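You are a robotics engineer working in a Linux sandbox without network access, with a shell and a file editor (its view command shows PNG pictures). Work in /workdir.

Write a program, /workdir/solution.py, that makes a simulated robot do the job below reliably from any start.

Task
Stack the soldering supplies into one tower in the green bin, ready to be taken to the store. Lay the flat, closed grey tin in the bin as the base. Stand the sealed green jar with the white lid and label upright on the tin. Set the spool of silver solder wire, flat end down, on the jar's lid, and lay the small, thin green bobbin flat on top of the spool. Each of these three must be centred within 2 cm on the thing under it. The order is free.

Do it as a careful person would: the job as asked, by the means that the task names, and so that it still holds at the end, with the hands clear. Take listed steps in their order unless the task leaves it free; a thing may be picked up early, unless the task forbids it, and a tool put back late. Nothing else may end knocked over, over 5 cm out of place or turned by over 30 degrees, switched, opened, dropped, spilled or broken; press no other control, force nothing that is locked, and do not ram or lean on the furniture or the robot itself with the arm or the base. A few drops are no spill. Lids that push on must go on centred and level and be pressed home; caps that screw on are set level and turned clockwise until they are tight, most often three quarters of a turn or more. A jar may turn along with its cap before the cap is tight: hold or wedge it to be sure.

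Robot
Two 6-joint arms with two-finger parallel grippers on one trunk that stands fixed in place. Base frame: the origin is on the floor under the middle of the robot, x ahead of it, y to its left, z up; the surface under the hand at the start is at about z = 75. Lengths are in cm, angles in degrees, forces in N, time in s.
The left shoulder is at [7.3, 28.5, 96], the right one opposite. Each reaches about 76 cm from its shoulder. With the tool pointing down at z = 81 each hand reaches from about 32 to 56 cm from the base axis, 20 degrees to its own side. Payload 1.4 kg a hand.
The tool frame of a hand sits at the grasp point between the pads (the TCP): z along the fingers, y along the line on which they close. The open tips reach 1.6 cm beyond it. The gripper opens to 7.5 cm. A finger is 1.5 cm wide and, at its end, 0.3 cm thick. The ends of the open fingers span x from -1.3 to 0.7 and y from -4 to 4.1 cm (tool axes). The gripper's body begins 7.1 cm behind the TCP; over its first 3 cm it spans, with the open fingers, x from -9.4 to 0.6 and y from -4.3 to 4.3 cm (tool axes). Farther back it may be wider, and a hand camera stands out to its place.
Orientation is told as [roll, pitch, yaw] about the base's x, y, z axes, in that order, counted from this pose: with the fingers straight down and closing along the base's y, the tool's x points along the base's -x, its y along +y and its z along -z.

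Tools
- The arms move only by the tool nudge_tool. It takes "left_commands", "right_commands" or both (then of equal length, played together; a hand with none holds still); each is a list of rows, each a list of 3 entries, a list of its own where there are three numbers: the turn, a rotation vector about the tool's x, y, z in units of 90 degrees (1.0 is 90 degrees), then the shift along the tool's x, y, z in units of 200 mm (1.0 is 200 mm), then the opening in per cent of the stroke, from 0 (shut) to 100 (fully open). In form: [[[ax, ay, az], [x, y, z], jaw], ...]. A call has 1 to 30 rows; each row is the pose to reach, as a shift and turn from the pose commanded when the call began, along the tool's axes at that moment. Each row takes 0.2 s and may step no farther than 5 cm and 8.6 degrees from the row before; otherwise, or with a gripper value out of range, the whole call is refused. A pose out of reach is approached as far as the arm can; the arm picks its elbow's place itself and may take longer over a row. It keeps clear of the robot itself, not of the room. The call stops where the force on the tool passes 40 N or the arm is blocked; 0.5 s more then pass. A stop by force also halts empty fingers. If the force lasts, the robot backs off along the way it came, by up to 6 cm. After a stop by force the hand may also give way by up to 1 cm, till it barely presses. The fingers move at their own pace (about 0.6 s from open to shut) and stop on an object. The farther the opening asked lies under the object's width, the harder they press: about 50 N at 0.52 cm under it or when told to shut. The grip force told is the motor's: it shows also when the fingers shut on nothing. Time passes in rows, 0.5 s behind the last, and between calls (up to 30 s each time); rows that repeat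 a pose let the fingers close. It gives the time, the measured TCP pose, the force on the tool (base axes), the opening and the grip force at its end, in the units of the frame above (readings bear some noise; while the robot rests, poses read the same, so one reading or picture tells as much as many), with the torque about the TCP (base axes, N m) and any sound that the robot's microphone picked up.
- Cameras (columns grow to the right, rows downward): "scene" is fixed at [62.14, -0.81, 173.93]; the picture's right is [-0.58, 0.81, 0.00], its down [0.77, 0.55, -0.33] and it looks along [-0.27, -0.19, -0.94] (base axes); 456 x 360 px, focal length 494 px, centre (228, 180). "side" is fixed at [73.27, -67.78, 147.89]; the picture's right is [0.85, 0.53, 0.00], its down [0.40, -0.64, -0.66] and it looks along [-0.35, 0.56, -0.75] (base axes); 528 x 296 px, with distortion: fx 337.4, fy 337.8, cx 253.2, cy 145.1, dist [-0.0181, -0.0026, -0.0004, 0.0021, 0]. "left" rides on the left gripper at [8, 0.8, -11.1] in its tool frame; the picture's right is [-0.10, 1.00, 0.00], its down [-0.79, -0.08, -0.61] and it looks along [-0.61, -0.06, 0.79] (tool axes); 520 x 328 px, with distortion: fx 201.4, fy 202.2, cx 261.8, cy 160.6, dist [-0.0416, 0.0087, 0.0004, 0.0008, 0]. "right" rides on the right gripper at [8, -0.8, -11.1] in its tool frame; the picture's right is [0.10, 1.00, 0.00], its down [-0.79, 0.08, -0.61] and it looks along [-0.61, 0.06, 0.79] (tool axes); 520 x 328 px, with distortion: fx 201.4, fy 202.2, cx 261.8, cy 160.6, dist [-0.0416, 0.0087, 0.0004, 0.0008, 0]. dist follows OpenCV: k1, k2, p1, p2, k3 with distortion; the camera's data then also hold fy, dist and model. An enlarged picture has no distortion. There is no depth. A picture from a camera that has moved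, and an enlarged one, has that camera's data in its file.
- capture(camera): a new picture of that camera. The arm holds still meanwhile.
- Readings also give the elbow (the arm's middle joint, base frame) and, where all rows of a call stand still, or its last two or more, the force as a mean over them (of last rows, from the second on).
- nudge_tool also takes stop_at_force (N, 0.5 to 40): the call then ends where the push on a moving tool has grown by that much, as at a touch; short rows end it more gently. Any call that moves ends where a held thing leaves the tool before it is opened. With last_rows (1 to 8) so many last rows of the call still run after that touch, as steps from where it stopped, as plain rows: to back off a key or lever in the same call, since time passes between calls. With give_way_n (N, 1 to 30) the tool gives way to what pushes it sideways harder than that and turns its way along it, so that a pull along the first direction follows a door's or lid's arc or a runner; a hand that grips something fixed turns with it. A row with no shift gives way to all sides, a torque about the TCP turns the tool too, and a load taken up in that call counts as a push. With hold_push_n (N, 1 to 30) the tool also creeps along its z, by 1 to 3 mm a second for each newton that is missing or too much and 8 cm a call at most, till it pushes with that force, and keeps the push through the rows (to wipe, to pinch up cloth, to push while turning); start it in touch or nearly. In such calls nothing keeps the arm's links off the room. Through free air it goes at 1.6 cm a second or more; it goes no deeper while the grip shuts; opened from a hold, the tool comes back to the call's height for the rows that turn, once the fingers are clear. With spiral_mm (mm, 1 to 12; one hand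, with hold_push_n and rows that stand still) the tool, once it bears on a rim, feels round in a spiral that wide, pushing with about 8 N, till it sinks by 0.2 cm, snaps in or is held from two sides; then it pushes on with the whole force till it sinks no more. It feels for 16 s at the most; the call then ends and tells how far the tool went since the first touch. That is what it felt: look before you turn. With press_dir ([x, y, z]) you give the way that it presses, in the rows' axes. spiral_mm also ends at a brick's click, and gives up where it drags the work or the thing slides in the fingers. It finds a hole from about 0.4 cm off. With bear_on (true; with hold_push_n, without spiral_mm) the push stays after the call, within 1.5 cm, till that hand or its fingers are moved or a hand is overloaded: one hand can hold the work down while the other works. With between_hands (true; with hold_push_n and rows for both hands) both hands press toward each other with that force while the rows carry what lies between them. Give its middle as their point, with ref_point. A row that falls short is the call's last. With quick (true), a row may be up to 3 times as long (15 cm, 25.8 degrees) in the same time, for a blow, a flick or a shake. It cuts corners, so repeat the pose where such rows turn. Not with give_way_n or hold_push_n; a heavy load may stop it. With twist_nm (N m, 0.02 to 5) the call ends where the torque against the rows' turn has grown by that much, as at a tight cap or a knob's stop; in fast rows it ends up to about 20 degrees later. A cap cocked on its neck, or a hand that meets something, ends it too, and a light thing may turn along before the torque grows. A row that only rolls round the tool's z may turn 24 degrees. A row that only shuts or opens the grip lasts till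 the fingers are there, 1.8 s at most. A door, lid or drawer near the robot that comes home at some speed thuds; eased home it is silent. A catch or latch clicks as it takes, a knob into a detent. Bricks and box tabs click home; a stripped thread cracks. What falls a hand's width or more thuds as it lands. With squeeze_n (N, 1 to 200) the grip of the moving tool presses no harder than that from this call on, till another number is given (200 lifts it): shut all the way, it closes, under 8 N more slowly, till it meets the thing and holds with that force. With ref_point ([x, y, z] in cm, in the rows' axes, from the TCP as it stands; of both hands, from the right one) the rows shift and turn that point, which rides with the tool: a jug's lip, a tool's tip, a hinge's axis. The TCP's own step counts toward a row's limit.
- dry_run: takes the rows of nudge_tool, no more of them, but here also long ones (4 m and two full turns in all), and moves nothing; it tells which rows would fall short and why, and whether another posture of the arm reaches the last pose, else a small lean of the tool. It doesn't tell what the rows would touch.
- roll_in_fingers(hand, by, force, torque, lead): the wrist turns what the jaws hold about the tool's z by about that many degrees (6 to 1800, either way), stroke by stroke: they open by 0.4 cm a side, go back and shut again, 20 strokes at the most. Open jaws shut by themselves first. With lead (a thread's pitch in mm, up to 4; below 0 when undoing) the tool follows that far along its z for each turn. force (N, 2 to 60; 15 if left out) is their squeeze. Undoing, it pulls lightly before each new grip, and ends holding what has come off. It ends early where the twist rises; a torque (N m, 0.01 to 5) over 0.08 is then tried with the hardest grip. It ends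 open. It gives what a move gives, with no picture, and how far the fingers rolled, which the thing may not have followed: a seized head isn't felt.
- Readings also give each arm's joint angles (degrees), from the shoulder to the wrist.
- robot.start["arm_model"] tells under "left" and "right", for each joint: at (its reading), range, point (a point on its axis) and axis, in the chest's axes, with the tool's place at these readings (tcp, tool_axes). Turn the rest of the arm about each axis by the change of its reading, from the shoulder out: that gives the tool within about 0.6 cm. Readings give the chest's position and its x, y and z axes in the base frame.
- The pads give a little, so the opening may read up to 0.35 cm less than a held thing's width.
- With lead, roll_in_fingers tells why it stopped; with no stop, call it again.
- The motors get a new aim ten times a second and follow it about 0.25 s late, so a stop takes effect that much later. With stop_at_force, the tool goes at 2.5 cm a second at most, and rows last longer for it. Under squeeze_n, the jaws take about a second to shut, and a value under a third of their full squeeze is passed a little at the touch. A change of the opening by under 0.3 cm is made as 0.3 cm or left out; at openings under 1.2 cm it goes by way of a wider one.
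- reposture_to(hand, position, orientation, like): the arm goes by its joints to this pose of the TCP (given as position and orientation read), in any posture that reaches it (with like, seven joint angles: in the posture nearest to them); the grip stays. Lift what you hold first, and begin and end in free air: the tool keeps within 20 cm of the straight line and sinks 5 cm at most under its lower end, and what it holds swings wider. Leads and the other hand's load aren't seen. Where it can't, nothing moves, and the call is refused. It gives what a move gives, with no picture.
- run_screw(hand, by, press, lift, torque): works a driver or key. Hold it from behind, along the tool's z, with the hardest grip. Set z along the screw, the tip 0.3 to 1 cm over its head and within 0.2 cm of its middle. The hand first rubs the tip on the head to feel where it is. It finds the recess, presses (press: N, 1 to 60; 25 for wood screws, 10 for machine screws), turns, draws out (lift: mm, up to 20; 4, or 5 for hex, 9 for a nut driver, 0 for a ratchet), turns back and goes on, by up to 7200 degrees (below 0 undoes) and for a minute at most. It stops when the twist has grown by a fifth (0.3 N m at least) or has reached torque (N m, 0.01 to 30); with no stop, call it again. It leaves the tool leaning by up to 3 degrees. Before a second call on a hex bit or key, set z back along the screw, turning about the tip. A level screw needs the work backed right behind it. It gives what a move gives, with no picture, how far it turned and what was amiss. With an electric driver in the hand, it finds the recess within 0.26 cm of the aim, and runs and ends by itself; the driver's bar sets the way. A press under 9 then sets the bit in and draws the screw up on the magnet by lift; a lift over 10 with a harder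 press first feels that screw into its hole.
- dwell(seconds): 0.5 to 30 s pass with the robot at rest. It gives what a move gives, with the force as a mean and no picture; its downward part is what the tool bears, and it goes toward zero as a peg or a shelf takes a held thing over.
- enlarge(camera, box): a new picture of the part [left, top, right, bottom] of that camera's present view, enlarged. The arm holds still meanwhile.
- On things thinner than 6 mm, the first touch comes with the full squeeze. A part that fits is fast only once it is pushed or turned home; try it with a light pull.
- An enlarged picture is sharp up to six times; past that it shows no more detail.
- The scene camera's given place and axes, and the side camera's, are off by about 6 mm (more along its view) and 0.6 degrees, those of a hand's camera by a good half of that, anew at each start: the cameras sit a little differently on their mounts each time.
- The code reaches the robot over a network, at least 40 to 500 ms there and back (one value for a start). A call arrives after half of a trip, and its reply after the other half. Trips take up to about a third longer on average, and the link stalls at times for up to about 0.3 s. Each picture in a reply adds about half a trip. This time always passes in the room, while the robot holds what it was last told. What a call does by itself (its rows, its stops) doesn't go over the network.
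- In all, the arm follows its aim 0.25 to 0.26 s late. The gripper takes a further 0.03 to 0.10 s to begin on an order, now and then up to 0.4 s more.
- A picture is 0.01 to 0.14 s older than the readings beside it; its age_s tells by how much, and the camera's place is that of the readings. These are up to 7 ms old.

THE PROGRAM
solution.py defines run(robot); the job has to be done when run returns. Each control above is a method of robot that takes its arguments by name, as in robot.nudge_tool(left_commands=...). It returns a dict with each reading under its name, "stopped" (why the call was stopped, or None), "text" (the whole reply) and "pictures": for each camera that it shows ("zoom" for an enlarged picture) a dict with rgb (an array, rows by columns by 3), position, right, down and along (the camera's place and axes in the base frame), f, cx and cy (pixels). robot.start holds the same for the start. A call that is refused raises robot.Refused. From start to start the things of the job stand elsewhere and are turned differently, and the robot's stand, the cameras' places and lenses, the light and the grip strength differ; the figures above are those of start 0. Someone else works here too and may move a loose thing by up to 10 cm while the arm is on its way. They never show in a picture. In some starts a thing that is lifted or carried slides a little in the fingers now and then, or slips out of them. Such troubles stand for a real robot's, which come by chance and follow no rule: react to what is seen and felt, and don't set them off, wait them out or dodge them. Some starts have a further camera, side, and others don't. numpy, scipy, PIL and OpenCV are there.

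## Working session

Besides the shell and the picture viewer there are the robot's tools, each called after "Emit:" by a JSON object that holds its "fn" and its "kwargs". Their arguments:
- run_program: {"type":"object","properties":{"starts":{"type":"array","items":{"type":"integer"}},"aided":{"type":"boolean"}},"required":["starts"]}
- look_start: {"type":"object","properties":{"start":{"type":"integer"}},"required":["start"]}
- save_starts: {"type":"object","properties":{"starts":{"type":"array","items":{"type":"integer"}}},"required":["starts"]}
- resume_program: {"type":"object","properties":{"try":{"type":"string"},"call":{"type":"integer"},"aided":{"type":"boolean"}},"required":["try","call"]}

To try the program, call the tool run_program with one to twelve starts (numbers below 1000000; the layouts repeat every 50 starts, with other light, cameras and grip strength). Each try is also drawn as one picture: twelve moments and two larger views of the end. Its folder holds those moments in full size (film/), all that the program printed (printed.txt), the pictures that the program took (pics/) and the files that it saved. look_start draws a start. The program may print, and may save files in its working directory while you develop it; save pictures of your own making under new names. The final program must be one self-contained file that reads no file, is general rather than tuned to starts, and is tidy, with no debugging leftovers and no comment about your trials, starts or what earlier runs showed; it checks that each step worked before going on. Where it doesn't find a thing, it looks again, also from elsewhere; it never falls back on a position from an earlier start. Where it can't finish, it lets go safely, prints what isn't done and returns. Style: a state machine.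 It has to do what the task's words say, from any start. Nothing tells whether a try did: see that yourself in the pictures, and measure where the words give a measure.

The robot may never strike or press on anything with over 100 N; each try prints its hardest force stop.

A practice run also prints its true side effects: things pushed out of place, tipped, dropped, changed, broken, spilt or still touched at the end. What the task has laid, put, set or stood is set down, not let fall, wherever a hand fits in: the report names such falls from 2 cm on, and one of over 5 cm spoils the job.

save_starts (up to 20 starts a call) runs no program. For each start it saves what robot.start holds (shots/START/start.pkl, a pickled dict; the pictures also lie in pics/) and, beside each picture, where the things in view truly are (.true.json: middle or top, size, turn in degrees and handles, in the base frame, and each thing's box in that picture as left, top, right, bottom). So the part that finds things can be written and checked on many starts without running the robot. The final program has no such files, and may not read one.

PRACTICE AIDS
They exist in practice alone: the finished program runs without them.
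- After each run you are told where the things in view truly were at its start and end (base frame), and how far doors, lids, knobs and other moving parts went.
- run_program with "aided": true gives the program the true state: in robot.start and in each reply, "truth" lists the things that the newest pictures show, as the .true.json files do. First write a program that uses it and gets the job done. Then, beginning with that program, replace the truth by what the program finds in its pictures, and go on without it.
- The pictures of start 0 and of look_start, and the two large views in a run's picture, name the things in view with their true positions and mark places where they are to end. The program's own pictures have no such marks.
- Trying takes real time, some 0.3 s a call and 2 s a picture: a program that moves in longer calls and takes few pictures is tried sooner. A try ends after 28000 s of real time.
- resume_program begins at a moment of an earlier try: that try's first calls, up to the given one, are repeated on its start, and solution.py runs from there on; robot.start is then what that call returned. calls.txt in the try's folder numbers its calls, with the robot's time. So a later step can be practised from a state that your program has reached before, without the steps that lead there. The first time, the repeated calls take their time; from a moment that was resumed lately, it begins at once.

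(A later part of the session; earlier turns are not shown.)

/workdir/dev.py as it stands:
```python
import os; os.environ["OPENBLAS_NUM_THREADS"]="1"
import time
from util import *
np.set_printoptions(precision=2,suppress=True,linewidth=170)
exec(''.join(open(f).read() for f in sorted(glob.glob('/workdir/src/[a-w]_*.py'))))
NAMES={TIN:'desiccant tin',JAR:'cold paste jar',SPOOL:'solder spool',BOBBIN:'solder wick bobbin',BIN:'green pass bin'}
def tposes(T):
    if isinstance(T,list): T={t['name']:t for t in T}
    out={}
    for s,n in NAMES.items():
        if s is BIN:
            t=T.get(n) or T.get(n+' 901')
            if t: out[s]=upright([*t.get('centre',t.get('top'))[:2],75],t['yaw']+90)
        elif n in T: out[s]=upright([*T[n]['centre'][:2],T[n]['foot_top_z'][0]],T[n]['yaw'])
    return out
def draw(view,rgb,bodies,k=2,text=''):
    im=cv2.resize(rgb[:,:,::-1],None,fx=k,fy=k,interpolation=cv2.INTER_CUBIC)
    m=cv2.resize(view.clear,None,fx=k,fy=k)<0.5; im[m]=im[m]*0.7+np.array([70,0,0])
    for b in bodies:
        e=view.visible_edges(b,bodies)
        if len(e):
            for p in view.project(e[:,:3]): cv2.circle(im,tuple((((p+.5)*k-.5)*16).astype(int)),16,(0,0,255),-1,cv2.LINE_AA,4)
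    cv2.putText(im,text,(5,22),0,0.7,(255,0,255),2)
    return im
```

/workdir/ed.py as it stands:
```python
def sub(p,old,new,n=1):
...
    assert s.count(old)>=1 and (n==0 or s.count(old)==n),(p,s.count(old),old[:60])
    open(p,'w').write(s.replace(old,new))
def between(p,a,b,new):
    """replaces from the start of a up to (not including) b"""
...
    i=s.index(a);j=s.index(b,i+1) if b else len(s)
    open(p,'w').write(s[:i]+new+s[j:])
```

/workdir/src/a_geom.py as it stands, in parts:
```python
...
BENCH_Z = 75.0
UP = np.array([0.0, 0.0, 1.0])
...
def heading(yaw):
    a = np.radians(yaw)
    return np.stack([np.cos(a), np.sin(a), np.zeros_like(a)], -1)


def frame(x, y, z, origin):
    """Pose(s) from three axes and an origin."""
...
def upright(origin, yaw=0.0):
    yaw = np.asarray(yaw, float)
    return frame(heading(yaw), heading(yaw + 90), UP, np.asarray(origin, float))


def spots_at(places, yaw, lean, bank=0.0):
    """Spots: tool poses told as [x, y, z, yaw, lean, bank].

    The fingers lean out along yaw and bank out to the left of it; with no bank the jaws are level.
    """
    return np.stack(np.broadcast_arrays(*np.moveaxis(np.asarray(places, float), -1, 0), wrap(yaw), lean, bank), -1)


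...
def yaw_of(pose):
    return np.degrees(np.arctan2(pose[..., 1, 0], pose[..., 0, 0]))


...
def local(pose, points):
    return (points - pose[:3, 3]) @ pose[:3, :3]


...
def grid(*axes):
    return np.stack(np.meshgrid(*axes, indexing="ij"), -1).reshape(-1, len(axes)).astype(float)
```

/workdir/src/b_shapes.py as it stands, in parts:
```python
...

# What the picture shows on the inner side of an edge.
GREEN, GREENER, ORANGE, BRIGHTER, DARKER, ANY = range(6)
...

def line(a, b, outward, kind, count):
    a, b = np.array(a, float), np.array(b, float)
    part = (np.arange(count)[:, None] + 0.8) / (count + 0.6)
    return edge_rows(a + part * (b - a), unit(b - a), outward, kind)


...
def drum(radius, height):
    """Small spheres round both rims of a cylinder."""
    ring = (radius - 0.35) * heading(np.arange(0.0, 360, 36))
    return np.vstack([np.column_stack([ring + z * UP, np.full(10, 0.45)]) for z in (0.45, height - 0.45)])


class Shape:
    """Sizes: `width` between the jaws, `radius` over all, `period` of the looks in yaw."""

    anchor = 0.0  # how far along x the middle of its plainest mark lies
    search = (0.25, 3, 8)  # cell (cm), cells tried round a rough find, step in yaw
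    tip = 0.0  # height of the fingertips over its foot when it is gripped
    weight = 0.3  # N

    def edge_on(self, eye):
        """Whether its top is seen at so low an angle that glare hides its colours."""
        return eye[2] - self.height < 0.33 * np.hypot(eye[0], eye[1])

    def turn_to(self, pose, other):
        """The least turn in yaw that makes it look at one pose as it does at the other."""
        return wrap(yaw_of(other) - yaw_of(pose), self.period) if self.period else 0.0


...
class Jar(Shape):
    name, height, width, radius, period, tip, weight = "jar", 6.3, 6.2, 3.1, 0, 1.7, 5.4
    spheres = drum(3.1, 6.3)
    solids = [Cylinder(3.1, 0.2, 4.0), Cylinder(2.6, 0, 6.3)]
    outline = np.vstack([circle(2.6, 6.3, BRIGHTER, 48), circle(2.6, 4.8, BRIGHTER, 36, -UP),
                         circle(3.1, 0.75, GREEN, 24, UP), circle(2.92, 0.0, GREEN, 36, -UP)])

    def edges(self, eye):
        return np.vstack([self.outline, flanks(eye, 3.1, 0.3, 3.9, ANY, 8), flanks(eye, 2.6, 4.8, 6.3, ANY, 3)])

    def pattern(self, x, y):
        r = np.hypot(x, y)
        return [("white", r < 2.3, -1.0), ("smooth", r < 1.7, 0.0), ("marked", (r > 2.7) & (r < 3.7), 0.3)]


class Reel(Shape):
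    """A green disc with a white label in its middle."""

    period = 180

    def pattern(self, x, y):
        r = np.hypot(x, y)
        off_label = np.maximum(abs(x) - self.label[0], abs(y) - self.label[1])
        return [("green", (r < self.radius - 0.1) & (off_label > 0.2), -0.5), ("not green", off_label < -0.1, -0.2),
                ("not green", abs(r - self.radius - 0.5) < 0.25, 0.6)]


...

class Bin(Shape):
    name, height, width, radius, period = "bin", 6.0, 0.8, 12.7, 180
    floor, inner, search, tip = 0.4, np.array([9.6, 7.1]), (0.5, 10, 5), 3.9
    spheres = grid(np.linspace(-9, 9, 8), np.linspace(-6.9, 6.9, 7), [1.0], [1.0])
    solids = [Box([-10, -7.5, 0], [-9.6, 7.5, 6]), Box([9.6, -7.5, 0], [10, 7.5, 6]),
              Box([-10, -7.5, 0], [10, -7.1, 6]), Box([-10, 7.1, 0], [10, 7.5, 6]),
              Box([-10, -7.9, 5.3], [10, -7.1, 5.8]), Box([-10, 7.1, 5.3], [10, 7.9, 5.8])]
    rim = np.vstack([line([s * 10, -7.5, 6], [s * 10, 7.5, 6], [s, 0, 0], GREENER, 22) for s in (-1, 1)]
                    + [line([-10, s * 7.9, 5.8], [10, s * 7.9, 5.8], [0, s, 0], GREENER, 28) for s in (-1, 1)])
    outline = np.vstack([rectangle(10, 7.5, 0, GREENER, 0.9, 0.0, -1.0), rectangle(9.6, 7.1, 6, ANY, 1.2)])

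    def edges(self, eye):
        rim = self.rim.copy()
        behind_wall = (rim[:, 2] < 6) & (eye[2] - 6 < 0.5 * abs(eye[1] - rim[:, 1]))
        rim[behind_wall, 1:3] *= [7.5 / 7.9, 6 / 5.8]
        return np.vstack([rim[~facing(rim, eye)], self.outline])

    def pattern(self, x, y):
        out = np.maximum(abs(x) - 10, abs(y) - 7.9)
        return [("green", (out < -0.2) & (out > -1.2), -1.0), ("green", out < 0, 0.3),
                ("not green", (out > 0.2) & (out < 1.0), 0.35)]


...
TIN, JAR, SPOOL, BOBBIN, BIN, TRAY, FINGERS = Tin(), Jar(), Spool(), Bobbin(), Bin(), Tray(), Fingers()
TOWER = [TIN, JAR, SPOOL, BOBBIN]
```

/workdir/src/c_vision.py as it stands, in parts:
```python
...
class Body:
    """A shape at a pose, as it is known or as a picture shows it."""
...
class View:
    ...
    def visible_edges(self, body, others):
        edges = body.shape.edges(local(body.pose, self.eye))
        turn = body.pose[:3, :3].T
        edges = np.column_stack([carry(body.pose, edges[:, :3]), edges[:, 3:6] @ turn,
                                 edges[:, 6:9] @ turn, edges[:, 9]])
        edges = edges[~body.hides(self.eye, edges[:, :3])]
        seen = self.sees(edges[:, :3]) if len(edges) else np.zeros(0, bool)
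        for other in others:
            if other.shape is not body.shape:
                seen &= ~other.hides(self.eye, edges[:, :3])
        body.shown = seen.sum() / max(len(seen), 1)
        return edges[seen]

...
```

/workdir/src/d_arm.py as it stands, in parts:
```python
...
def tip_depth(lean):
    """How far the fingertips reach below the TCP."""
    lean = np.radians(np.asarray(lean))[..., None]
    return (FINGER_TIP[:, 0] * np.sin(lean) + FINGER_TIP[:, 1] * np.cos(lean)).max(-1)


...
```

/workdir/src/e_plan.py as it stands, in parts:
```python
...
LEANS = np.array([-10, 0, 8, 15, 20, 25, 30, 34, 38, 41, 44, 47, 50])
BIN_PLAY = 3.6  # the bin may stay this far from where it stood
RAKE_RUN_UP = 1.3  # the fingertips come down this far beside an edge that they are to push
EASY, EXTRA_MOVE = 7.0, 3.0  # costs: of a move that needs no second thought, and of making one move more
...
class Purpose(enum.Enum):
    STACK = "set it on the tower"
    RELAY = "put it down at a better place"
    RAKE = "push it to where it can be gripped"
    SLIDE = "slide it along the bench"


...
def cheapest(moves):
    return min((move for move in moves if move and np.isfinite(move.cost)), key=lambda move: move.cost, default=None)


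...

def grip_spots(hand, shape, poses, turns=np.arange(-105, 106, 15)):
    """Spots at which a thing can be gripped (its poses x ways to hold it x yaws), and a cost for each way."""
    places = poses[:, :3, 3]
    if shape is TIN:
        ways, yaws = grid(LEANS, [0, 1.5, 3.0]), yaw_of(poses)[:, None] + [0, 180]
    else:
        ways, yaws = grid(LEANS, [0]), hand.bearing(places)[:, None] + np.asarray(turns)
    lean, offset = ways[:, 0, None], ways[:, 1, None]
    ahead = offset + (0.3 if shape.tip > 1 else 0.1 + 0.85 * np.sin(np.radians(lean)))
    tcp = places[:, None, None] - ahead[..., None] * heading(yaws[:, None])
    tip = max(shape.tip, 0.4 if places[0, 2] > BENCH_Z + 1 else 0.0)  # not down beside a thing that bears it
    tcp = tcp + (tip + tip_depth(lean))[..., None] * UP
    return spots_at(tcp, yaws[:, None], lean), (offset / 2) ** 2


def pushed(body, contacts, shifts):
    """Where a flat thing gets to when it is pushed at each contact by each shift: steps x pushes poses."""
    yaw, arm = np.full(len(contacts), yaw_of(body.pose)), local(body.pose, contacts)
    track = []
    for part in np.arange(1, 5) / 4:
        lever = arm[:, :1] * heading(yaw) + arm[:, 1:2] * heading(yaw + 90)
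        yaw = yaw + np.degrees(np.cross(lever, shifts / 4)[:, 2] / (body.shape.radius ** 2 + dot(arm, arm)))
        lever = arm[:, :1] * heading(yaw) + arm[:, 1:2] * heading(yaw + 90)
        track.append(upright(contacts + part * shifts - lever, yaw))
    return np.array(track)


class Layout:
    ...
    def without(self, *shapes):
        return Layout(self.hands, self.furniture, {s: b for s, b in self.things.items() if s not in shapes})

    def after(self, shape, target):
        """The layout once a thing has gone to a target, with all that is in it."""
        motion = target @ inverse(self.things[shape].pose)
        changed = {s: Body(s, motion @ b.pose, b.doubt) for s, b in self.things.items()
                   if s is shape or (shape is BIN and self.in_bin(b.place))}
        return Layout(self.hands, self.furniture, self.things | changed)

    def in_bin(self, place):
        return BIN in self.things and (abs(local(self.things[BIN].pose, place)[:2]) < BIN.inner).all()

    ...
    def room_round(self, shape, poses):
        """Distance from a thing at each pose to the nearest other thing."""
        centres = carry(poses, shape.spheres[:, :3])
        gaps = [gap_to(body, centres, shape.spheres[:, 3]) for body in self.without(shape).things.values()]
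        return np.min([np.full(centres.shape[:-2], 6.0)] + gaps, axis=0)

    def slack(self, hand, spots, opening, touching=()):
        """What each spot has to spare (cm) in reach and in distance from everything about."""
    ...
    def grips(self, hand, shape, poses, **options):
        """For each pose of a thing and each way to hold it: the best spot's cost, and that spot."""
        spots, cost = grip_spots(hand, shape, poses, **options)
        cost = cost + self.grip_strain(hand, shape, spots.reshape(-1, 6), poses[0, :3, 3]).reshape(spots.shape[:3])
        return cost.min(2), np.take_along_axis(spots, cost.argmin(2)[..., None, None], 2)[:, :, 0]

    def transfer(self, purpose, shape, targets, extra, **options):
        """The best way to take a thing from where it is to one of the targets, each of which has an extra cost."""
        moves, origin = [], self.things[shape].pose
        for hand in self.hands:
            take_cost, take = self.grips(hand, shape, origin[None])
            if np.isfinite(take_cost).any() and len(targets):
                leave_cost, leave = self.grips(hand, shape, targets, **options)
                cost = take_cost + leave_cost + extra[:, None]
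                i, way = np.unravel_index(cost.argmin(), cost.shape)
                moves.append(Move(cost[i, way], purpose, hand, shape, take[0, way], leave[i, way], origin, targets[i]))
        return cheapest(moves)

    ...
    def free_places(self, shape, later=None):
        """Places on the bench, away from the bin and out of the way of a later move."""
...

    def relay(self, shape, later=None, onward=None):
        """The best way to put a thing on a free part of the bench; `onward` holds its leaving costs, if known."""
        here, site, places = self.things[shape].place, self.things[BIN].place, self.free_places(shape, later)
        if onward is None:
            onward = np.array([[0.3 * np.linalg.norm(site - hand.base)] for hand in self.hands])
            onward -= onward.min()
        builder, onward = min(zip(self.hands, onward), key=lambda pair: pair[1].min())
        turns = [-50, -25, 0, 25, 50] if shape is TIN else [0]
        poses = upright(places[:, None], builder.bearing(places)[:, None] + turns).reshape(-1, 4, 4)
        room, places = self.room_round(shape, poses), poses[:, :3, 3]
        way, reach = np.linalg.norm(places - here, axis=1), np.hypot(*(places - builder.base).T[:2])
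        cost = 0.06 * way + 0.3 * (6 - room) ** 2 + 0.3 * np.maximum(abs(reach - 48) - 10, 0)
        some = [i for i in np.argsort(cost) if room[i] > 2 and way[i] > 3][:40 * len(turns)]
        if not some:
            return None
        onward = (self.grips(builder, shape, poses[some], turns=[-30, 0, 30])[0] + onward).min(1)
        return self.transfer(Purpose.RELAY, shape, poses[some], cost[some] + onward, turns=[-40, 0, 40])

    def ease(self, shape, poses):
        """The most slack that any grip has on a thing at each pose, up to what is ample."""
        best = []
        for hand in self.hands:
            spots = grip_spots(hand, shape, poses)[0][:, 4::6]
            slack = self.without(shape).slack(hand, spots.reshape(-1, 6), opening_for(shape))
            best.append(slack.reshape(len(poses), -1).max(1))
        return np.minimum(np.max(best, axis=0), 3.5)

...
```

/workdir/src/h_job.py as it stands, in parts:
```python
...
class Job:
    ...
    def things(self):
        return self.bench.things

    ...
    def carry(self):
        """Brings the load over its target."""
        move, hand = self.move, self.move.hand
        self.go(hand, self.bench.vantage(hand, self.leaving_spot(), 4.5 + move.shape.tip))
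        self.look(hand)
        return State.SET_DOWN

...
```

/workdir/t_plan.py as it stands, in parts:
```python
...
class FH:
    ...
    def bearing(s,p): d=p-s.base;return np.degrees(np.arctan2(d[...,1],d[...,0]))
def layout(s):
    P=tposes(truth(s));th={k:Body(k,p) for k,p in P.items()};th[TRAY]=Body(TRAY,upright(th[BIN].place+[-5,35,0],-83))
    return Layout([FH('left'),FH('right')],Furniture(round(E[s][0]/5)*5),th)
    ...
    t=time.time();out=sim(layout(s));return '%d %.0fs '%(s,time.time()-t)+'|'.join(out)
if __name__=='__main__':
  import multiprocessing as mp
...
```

View /workdir/pics/a.png

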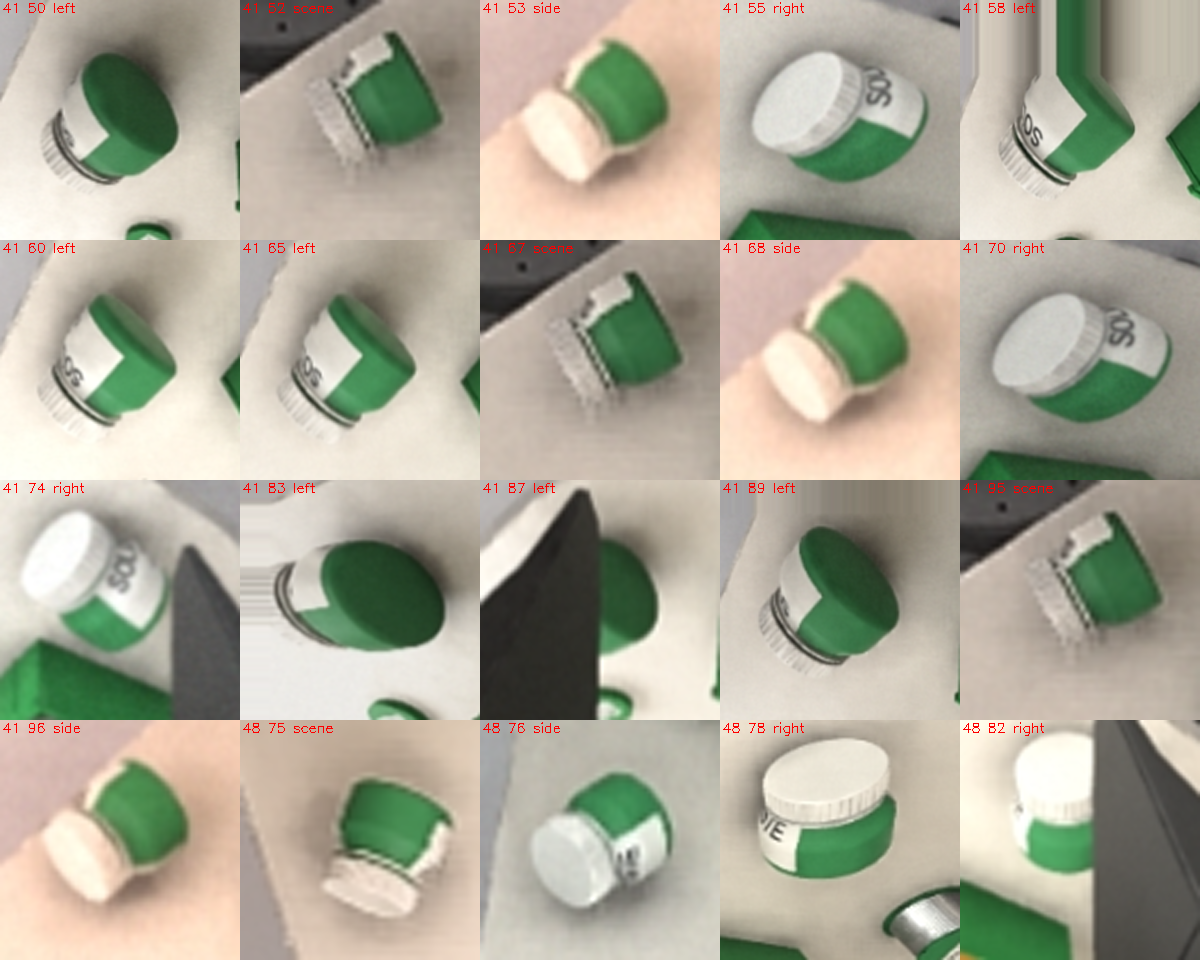

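```bash
cd /workdir && cp -r src src_v2 && python3 - <<'E'
from ed import *
# ---- shapes
sub('b_shapes','''# What the picture shows on the inner side''','''class Placed:
    """A solid at a pose."""

    def __init__(self, solid, pose):
        self.solid, self.pose = solid, pose

    def distance(self, points):
        return self.solid.distance(local(self.pose, points))

    def hides(self, eye, points):
        return self.solid.hides(local(self.pose, eye), local(self.pose, points))


# What the picture shows on the inner side''')
sub('b_shapes','''def line(a, b,''','''def edges_at(pose, edges):
    turn = pose[:3, :3].T
    return np.column_stack([carry(pose, edges[:, :3]), edges[:, 3:6] @ turn, edges[:, 6:9] @ turn, edges[:, 9]])


def line(a, b,''')
sub('c_vision','''        edges = body.shape.edges(local(body.pose, self.eye))
        turn = body.pose[:3, :3].T
        edges = np.column_stack([carry(body.pose, edges[:, :3]), edges[:, 3:6] @ turn,
                                 edges[:, 6:9] @ turn, edges[:, 9]])
''','''        edges = edges_at(body.pose, body.shape.edges(local(body.pose, self.eye)))
''')
sub('b_shapes','''    weight = 0.3  # N
''','''    weight = 0.3  # N
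    round = False  # whether it can be gripped at any yaw
    twin = None  # the same thing toppled, or stood up again

    @property
    def widths(self):
        return [self.width]
''')
sub('b_shapes','''    spheres = drum(3.1, 6.3)
''','''    round = True
    spheres = drum(3.1, 6.3)
''')
sub('b_shapes','''    period = 180

''','''    period, round = 180, True

''')
sub('b_shapes','''class Bin(Shape):''','''class Toppled(Shape):
    """A round thing on its side, with its top toward x."""

    period = 360

    def __init__(self, twin):
        self.twin, twin.twin = twin, self
        self.name, self.width, self.weight = f"toppled {twin.name}", twin.width, twin.weight
        self.height, self.radius, self.tip = 2 * twin.radius, np.hypot(twin.radius, twin.height / 2), twin.radius - 1.6
        self.lie = frame(-UP, [0, 1, 0], [1, 0, 0], [-twin.height / 2, 0, twin.radius])  # the twin's frame in this one
        self.solids = [Placed(solid, self.lie) for solid in twin.solids]
        self.spheres = np.column_stack([carry(self.lie, twin.spheres[:, :3]), twin.spheres[:, 3]])

    @property
    def widths(self):
        return [self.width, self.twin.height]

    def edges(self, eye):
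        return edges_at(self.lie, self.twin.edges(local(self.lie, eye)))


class Bin(Shape):''')
sub('b_shapes','''TOWER = [TIN, JAR, SPOOL, BOBBIN]
''','''TOWER, TOPPLED = [TIN, JAR, SPOOL, BOBBIN], [Toppled(JAR), Toppled(SPOOL)]
''')
# ---- planner
sub('e_plan','''BIN_PLAY = 3.6''','''RIGHTING_LEANS = np.array([-46, -42, -38, -34, -30, 44, 48, 52, 56, 60])
BIN_PLAY = 3.6''')
sub('e_plan','''    RAKE = "push''','''    RIGHT = "stand it up"
    RAKE = "push''')
between('e_plan','def grip_spots(','def pushed(','''def ways_to_hold(shape, righting):
    """Rows of: lean, distance behind the thing's middle, yaw against its own. Righting adds a quarter turn of lean."""
    if righting:
        leans = RIGHTING_LEANS - (90 * np.sign(RIGHTING_LEANS) if shape.round else 0)
        return np.column_stack([leans, 0 * leans, (0 if shape.round else 180) * (leans > 0)])
    if shape in TOPPLED:
        return grid([0, 15, 30], [0], [0, 90, 180, 270])
    return grid(LEANS, [0, 1.5, 3.0] if shape is TIN else [0], [0])


def grip_spots(hand, shape, poses, turns=np.arange(-105, 106, 15), righting=False):
    """Spots at which a thing can be gripped (its poses x ways to hold it x yaws), and a cost for each way."""
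    places = poses[:, None, None, :3, 3]
    lean, offset, turn = ways_to_hold(shape, righting).T[..., None]
    if shape.round:
        yaws = hand.bearing(places) + np.asarray(turns)
    else:
        yaws = yaw_of(poses)[:, None, None] + turn + ([0, 180] if shape is TIN else [0])
    ahead = offset + (0.3 if shape.tip > 1 else 0.1 + 0.85 * np.sin(np.radians(lean)))
    tip = max(shape.tip, 0.4 if poses[0, 2, 3] > BENCH_Z + 1 else 0.0)  # not down beside a thing that bears it
    tcp = places - ahead[..., None] * heading(yaws) + (tip + tip_depth(lean))[..., None] * UP
    return spots_at(tcp, yaws, lean), (offset / 2) ** 2


''')
sub('e_plan','''        moves, origin = [], self.things[shape].pose
        for hand in self.hands:
            take_cost, take = self.grips(hand, shape, origin[None])
            if np.isfinite(take_cost).any() and len(targets):
                leave_cost, leave = self.grips(hand, shape, targets, **options)
''','''        moves, origin, righting = [], self.things[shape].pose, purpose is Purpose.RIGHT
        for hand in self.hands:
            take_cost, take = self.grips(hand, shape, origin[None], righting=righting)
            if np.isfinite(take_cost).any() and len(targets):
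                load = shape.twin if righting else shape
                leave_cost, leave = self.without(shape).grips(hand, load, targets, righting=righting, **options)
''')
between('e_plan','    def relay(','    def ease(','''    def spare_poses(self, shape, hand, turns, later=None):
        """The best poses for a thing on free parts of the bench within a hand's easy reach, and their costs."""
        places = self.free_places(shape, later)
        poses = upright(places[:, None], hand.bearing(places)[:, None] + turns).reshape(-1, 4, 4)
        room, places = self.room_round(shape, poses), poses[:, :3, 3]
        way, reach = np.linalg.norm(places - self.things[shape].place, axis=1), np.hypot(*(places - hand.base).T[:2])
        cost = 0.06 * way + 0.3 * (6 - room) ** 2 + 0.3 * np.maximum(abs(reach - 48) - 10, 0)
        best = [i for i in np.argsort(cost) if room[i] > 2 and way[i] > 3][:40 * len(turns)]
        return poses[best], cost[best]

    def relay(self, shape, later=None, onward=None):
        """The best way to put a thing on a free part of the bench; `onward` holds its leaving costs, if known."""
        if onward is None:
            onward = np.array([[0.3 * np.linalg.norm(self.things[BIN].place - hand.base)] for hand in self.hands])
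            onward -= onward.min()
        builder, onward = min(zip(self.hands, onward), key=lambda pair: pair[1].min())
        poses, cost = self.spare_poses(shape, builder, [-50, -25, 0, 25, 50] if shape is TIN else [0], later)
        if not len(poses):
            return None
        onward = (self.grips(builder, shape, poses, turns=[-30, 0, 30])[0] + onward).min(1)
        return self.transfer(Purpose.RELAY, shape, poses, cost + onward, turns=[-40, 0, 40])

    def stand_up(self, shape):
        return cheapest(self.transfer(Purpose.RIGHT, shape, *self.spare_poses(shape, hand, [0])) for hand in self.hands)

    def righting(self, shape):
        """The best way to stand a toppled thing up, or to lay it so that this can be done."""
        options = [self.stand_up(shape)]
        for hand in self.hands:
            poses, cost = self.spare_poses(shape, hand, [-135, -90, 90, 135, 180])
            if len(poses):
                onward = self.grips(hand, shape, poses, righting=True)[0].min(1)
                move = self.transfer(Purpose.RELAY, shape, poses, cost + onward - min(onward.min(), 50))
                then = move and self.after(shape, move.target).stand_up(shape)
                options.append(then and dataclasses.replace(move, cost=EXTRA_MOVE + 0.3 * move.cost + then.cost))
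        return cheapest(options)

''')
E
cat ed.py; sed -n '/def grip_spots/,/def pushed/p' src/e_plan.py | tail -5
cat > t_right.py <<'E'
from t_plan import *
def one(s):
    rng=np.random.default_rng(s);L=layout(s%50);T=TOPPLED[s%3==2];p=L.things.pop(T.twin).place;L.things.pop(TIN)
    if T.twin is SPOOL: L.things.pop(JAR)
    while 1:
        pose=upright(p+[*rng.normal(0,6,2),0],rng.uniform(-180,180));room=L.room_round(T,pose[None])[0]
        if room>-.1 and pose[0,3]>L.furniture.front+2 and not L.in_bin(pose[:3,3]): break
    L.things[T]=Body(T,pose);o='%d %s %s %.0f room%.1f: '%(s,T.name[8:11],pose[:2,3].round(),yaw_of(pose),room)
    for _ in range(4):
        t=time.time();m=L.righting(T)
        if not m: o+='FAIL';break
        sl=[L.without(T).slack(m.hand,x[None],7.5)[0] for x in (m.take,m.leave)]
        o+='%s %s c%.0f %s %s sl%.1f %.1f %.0fs| '%(m.purpose.name,m.hand.name[0],m.cost,m.take[3:5].round(),m.leave[[0,1,3,4]].round(),*sl,time.time()-t)
        if m.purpose is Purpose.RIGHT: break
        L=L.after(T,m.target)
    return o
if __name__=='__main__':
  import multiprocessing as mp
  for o in mp.Pool(2).imap(one,list(map(int,sys.argv[1:])) or range(40)): print(o.replace('. ',' ').replace('.]',']'),flush=True)
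E
timeout 560 python3 t_right.py
```

```text
def sub(p,old,new,n=1):
    p='/workdir/src/'+p+('' if p.endswith('.py') else '.py');s=open(p).read()
    assert s.count(old)>=1 and (n==0 or s.count(old)==n),(p,s.count(old),old[:60])
    open(p,'w').write(s.replace(old,new))
def between(p,a,b,new):
    """replaces from the start of a up to (not including) b"""
    p='/workdir/src/'+p+('' if p.endswith('.py') else '.py');s=open(p).read()
    i=s.index(a);j=s.index(b,i+1) if b else len(s)
    open(p,'w').write(s[:i]+new+s[j:])
    tcp = places - ahead[..., None] * heading(yaws) + (tip + tip_depth(lean))[..., None] * UP
    return spots_at(tcp, yaws, lean), (offset / 2) ** 2


def pushed(body, contacts, shifts):
0 jar [ 38 -16] -165 room3.8: RIGHT r c10 [15 52] [ 32 -16  88 -38] sl2.7 2.5 2s| 
1 jar [45  8] -128 room1.5: RIGHT r c11 [52 52] [ 33  -0 124 -38] sl1.7 3.4 2s| 
2 spo [35  3] 113 room6.0: RIGHT l c10 [-67  52] [  32    8 -101  -38] sl2.3 4.3 2s| 
3 jar [ 64 -12] 108 room5.4: FAIL
4 jar [ 33 -19] 171 room6.0: RELAY r c14 [-9 15] [ 36 -20 -14  15] sl2.7 3.5 1s| RIGHT r c10 [-14  52] [ 32 -20 -54 -38] sl2.7 2.3 1s| 
5 spo [39  6] 6 room6.0: RELAY r c14 [ 6 15] [36  4 94 15] sl5.8 5.8 1s| RIGHT l c10 [-86  52] [  32    8 -101  -38] sl2.3 4.3 2s| 
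6 jar [36 21] -61 room4.5: RELAY l c14 [29 15] [ 32  20 -28  15] sl3.0 3.8 1s| RIGHT l c11 [-118  -38] [ 32  16 -58  52] sl3.1 2.1 2s| 
7 jar [37  5] 99 room4.7: RELAY r c16 [ 9 15] [ 53 -16  61  15] sl3.5 5.7 1s| RIGHT r c12 [-29  48] [ 49 -24 -82 -42] sl1.7 3.6 1s| 
8 spo [24 15] -39 room6.0: RIGHT r c11 [-39 -38] [28 16 64 52] sl2.6 2.1 2s| 
9 jar [36  9] 37 room2.5: RELAY l c14 [-53  15] [36  4 49 15] sl3.2 5.2 1s| RIGHT l c10 [-41  52] [  32    8 -100  -38] sl2.7 3.8 2s| 
10 jar [30 -6] 118 room6.0: RIGHT r c10 [118 -38] [32 -8 40 52] sl3.5 2.7 2s| 
11 spo [33 43] 37 room1.3: RELAY l c14 [37 15] [ 28  20 -69  15] sl1.9 5.0 1s| RIGHT l c10 [-69 -38] [ 32   8 -40  52] sl3.2 2.1 2s| 
12 jar [32 34] -112 room3.2: RIGHT l c13 [68 52] [ 28  24 -60 -38] sl1.0 3.3 2s| 
13 jar [ 63 -20] 112 room6.0: RELAY r c15 [22 30] [37 -4 43 30] sl1.8 5.2 2s| RIGHT l c10 [-47  52] [  38    4 -115  -38] sl2.7 4.7 2s| 
14 spo [30 30] 17 room6.0: RIGHT l c10 [ 17 -38] [ 35  16 -25  52] sl1.7 1.9 2s| 
15 jar [34 -8] -56 room6.0: RIGHT r c15 [124  52] [ 37 -12 106 -38] sl1.2 2.0 1s| 
16 jar [38 11] -146 room6.0: RIGHT l c11 [34 52] [ 37  16 -84 -38] sl2.7 3.6 2s| 
17 spo [42 29] 21 room1.2: RELAY l c14 [21 15] [ 31  20 -72  15] sl1.1 5.8 1s| RIGHT l c10 [-72 -38] [ 35  16 -25  52] sl1.5 1.9 2s| 
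18 jar [29 13] -79 room6.0: RIGHT l c10 [-79 -38] [ 28   8 -75  52] sl2.0 3.1 2s| 
19 jar [50 -0] -68 room1.0: FAIL
20 spo [35 -2] -154 room6.0: RIGHT r c10 [26 52] [ 37 -12  91 -38] sl2.3 4.0 2s| 
21 jar [44 -0] 76 room2.6: RELAY r c14 [-14  15] [37 -4 43 15] sl3.1 5.1 1s| RIGHT r c10 [133 -38] [37 -8 35 52] sl2.3 3.1 2s| 
22 jar [29  9] -148 room6.0: RELAY l c13 [-58  15] [ 32   8 -35  15] sl4.5 4.6 2s| RIGHT l c10 [-125  -38] [ 32   4 -45  52] sl4.7 3.1 2s| 
23 spo [45 14] -134 room0.9: RELAY l c14 [-44  15] [ 35  12 -35  15] sl0.8 4.8 2s| RIGHT l c10 [-125  -38] [ 35   8 -37  52] sl4.6 2.1 2s| 
24 jar [45 -4] 27 room0.8: RELAY l c14 [-63  15] [32 -8 35 15] sl2.1 3.6 2s| RIGHT r c10 [125 -38] [32 -4 45 52] sl3.9 3.1 2s| 
25 jar [34 19] -102 room2.3: RIGHT r c13 [78 52] [ 32  -8 -20 -38] sl0.9 4.9 2s| 
26 spo [36 30] 20 room6.0: RELAY l c13 [20 15] [ 31  20 -72  15] sl3.5 5.8 1s| RIGHT l c10 [-72 -38] [ 35  16 -25  52] sl3.5 1.9 2s| 
27 jar [36 15] -74 room1.4: RIGHT r c12 [106  52] [ 32  -4 -30 -38] sl1.6 4.2 2s| 
28 jar [25 18] 96 room6.0: RIGHT l c11 [-84  52] [ 28  16 -62 -38] sl1.5 2.4 2s| 
29 spo [48 20] 7 room5.9: RELAY l c14 [-83  15] [47 16 26 15] sl4.6 3.6 2s| RIGHT l c10 [-64  52] [ 44  16 -95 -38] sl2.3 4.3 2s| 
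30 jar [36  5] 132 room5.3: RELAY l c14 [-48  15] [ 40  -8 -12  15] sl3.2 4.2 1s| RIGHT r c11 [-12  48] [ 40 -12 -47 -42] sl1.9 3.6 2s| 
31 jar [46  5] 62 room6.0: RIGHT l c13 [-118   52] [  37    4 -116  -38] sl2.4 5.3 1s| 
32 spo [34 43] -44 room4.7: RELAY l c14 [46 15] [ 31  20 -27  15] sl4.0 2.8 2s| RIGHT l c10 [-117  -38] [ 35  16 -25  52] sl4.6 1.9 2s| 
33 jar [53 -5] 147 room1.8: RIGHT l c11 [-33  52] [  37    4 -116  -38] sl2.5 2.6 2s| 
34 jar [42  6] -93 room5.5: RIGHT r c11 [87 52] [ 37  -4 -35 -38] sl2.7 4.7 2s| 
35 spo [54 19] 157 room6.0: RIGHT l c10 [-23  52] [ 45  20 -90 -38] sl2.3 4.3 1s| 
36 jar [25 19] 142 room6.0: RELAY l c14 [-38   0] [ 40   4 -37   0] sl1.9 5.6 2s| RIGHT l c10 [-37  52] [  40    0 -131  -38] sl2.4 5.3 2s| 
37 jar [45 -1] -114 room3.0: RIGHT r c11 [66 52] [ 38  -4 115 -38] sl1.3 4.7 2s| 
38 spo [37 40] 156 room2.8: RIGHT l c11 [-24  52] [ 31  20 -51 -38] sl2.3 2.5 2s| 
39 jar [42 -3] -131 room3.6: RIGHT r c10 [49 52] [ 37 -12 105 -38] sl2.7 2.3 2s| 
```

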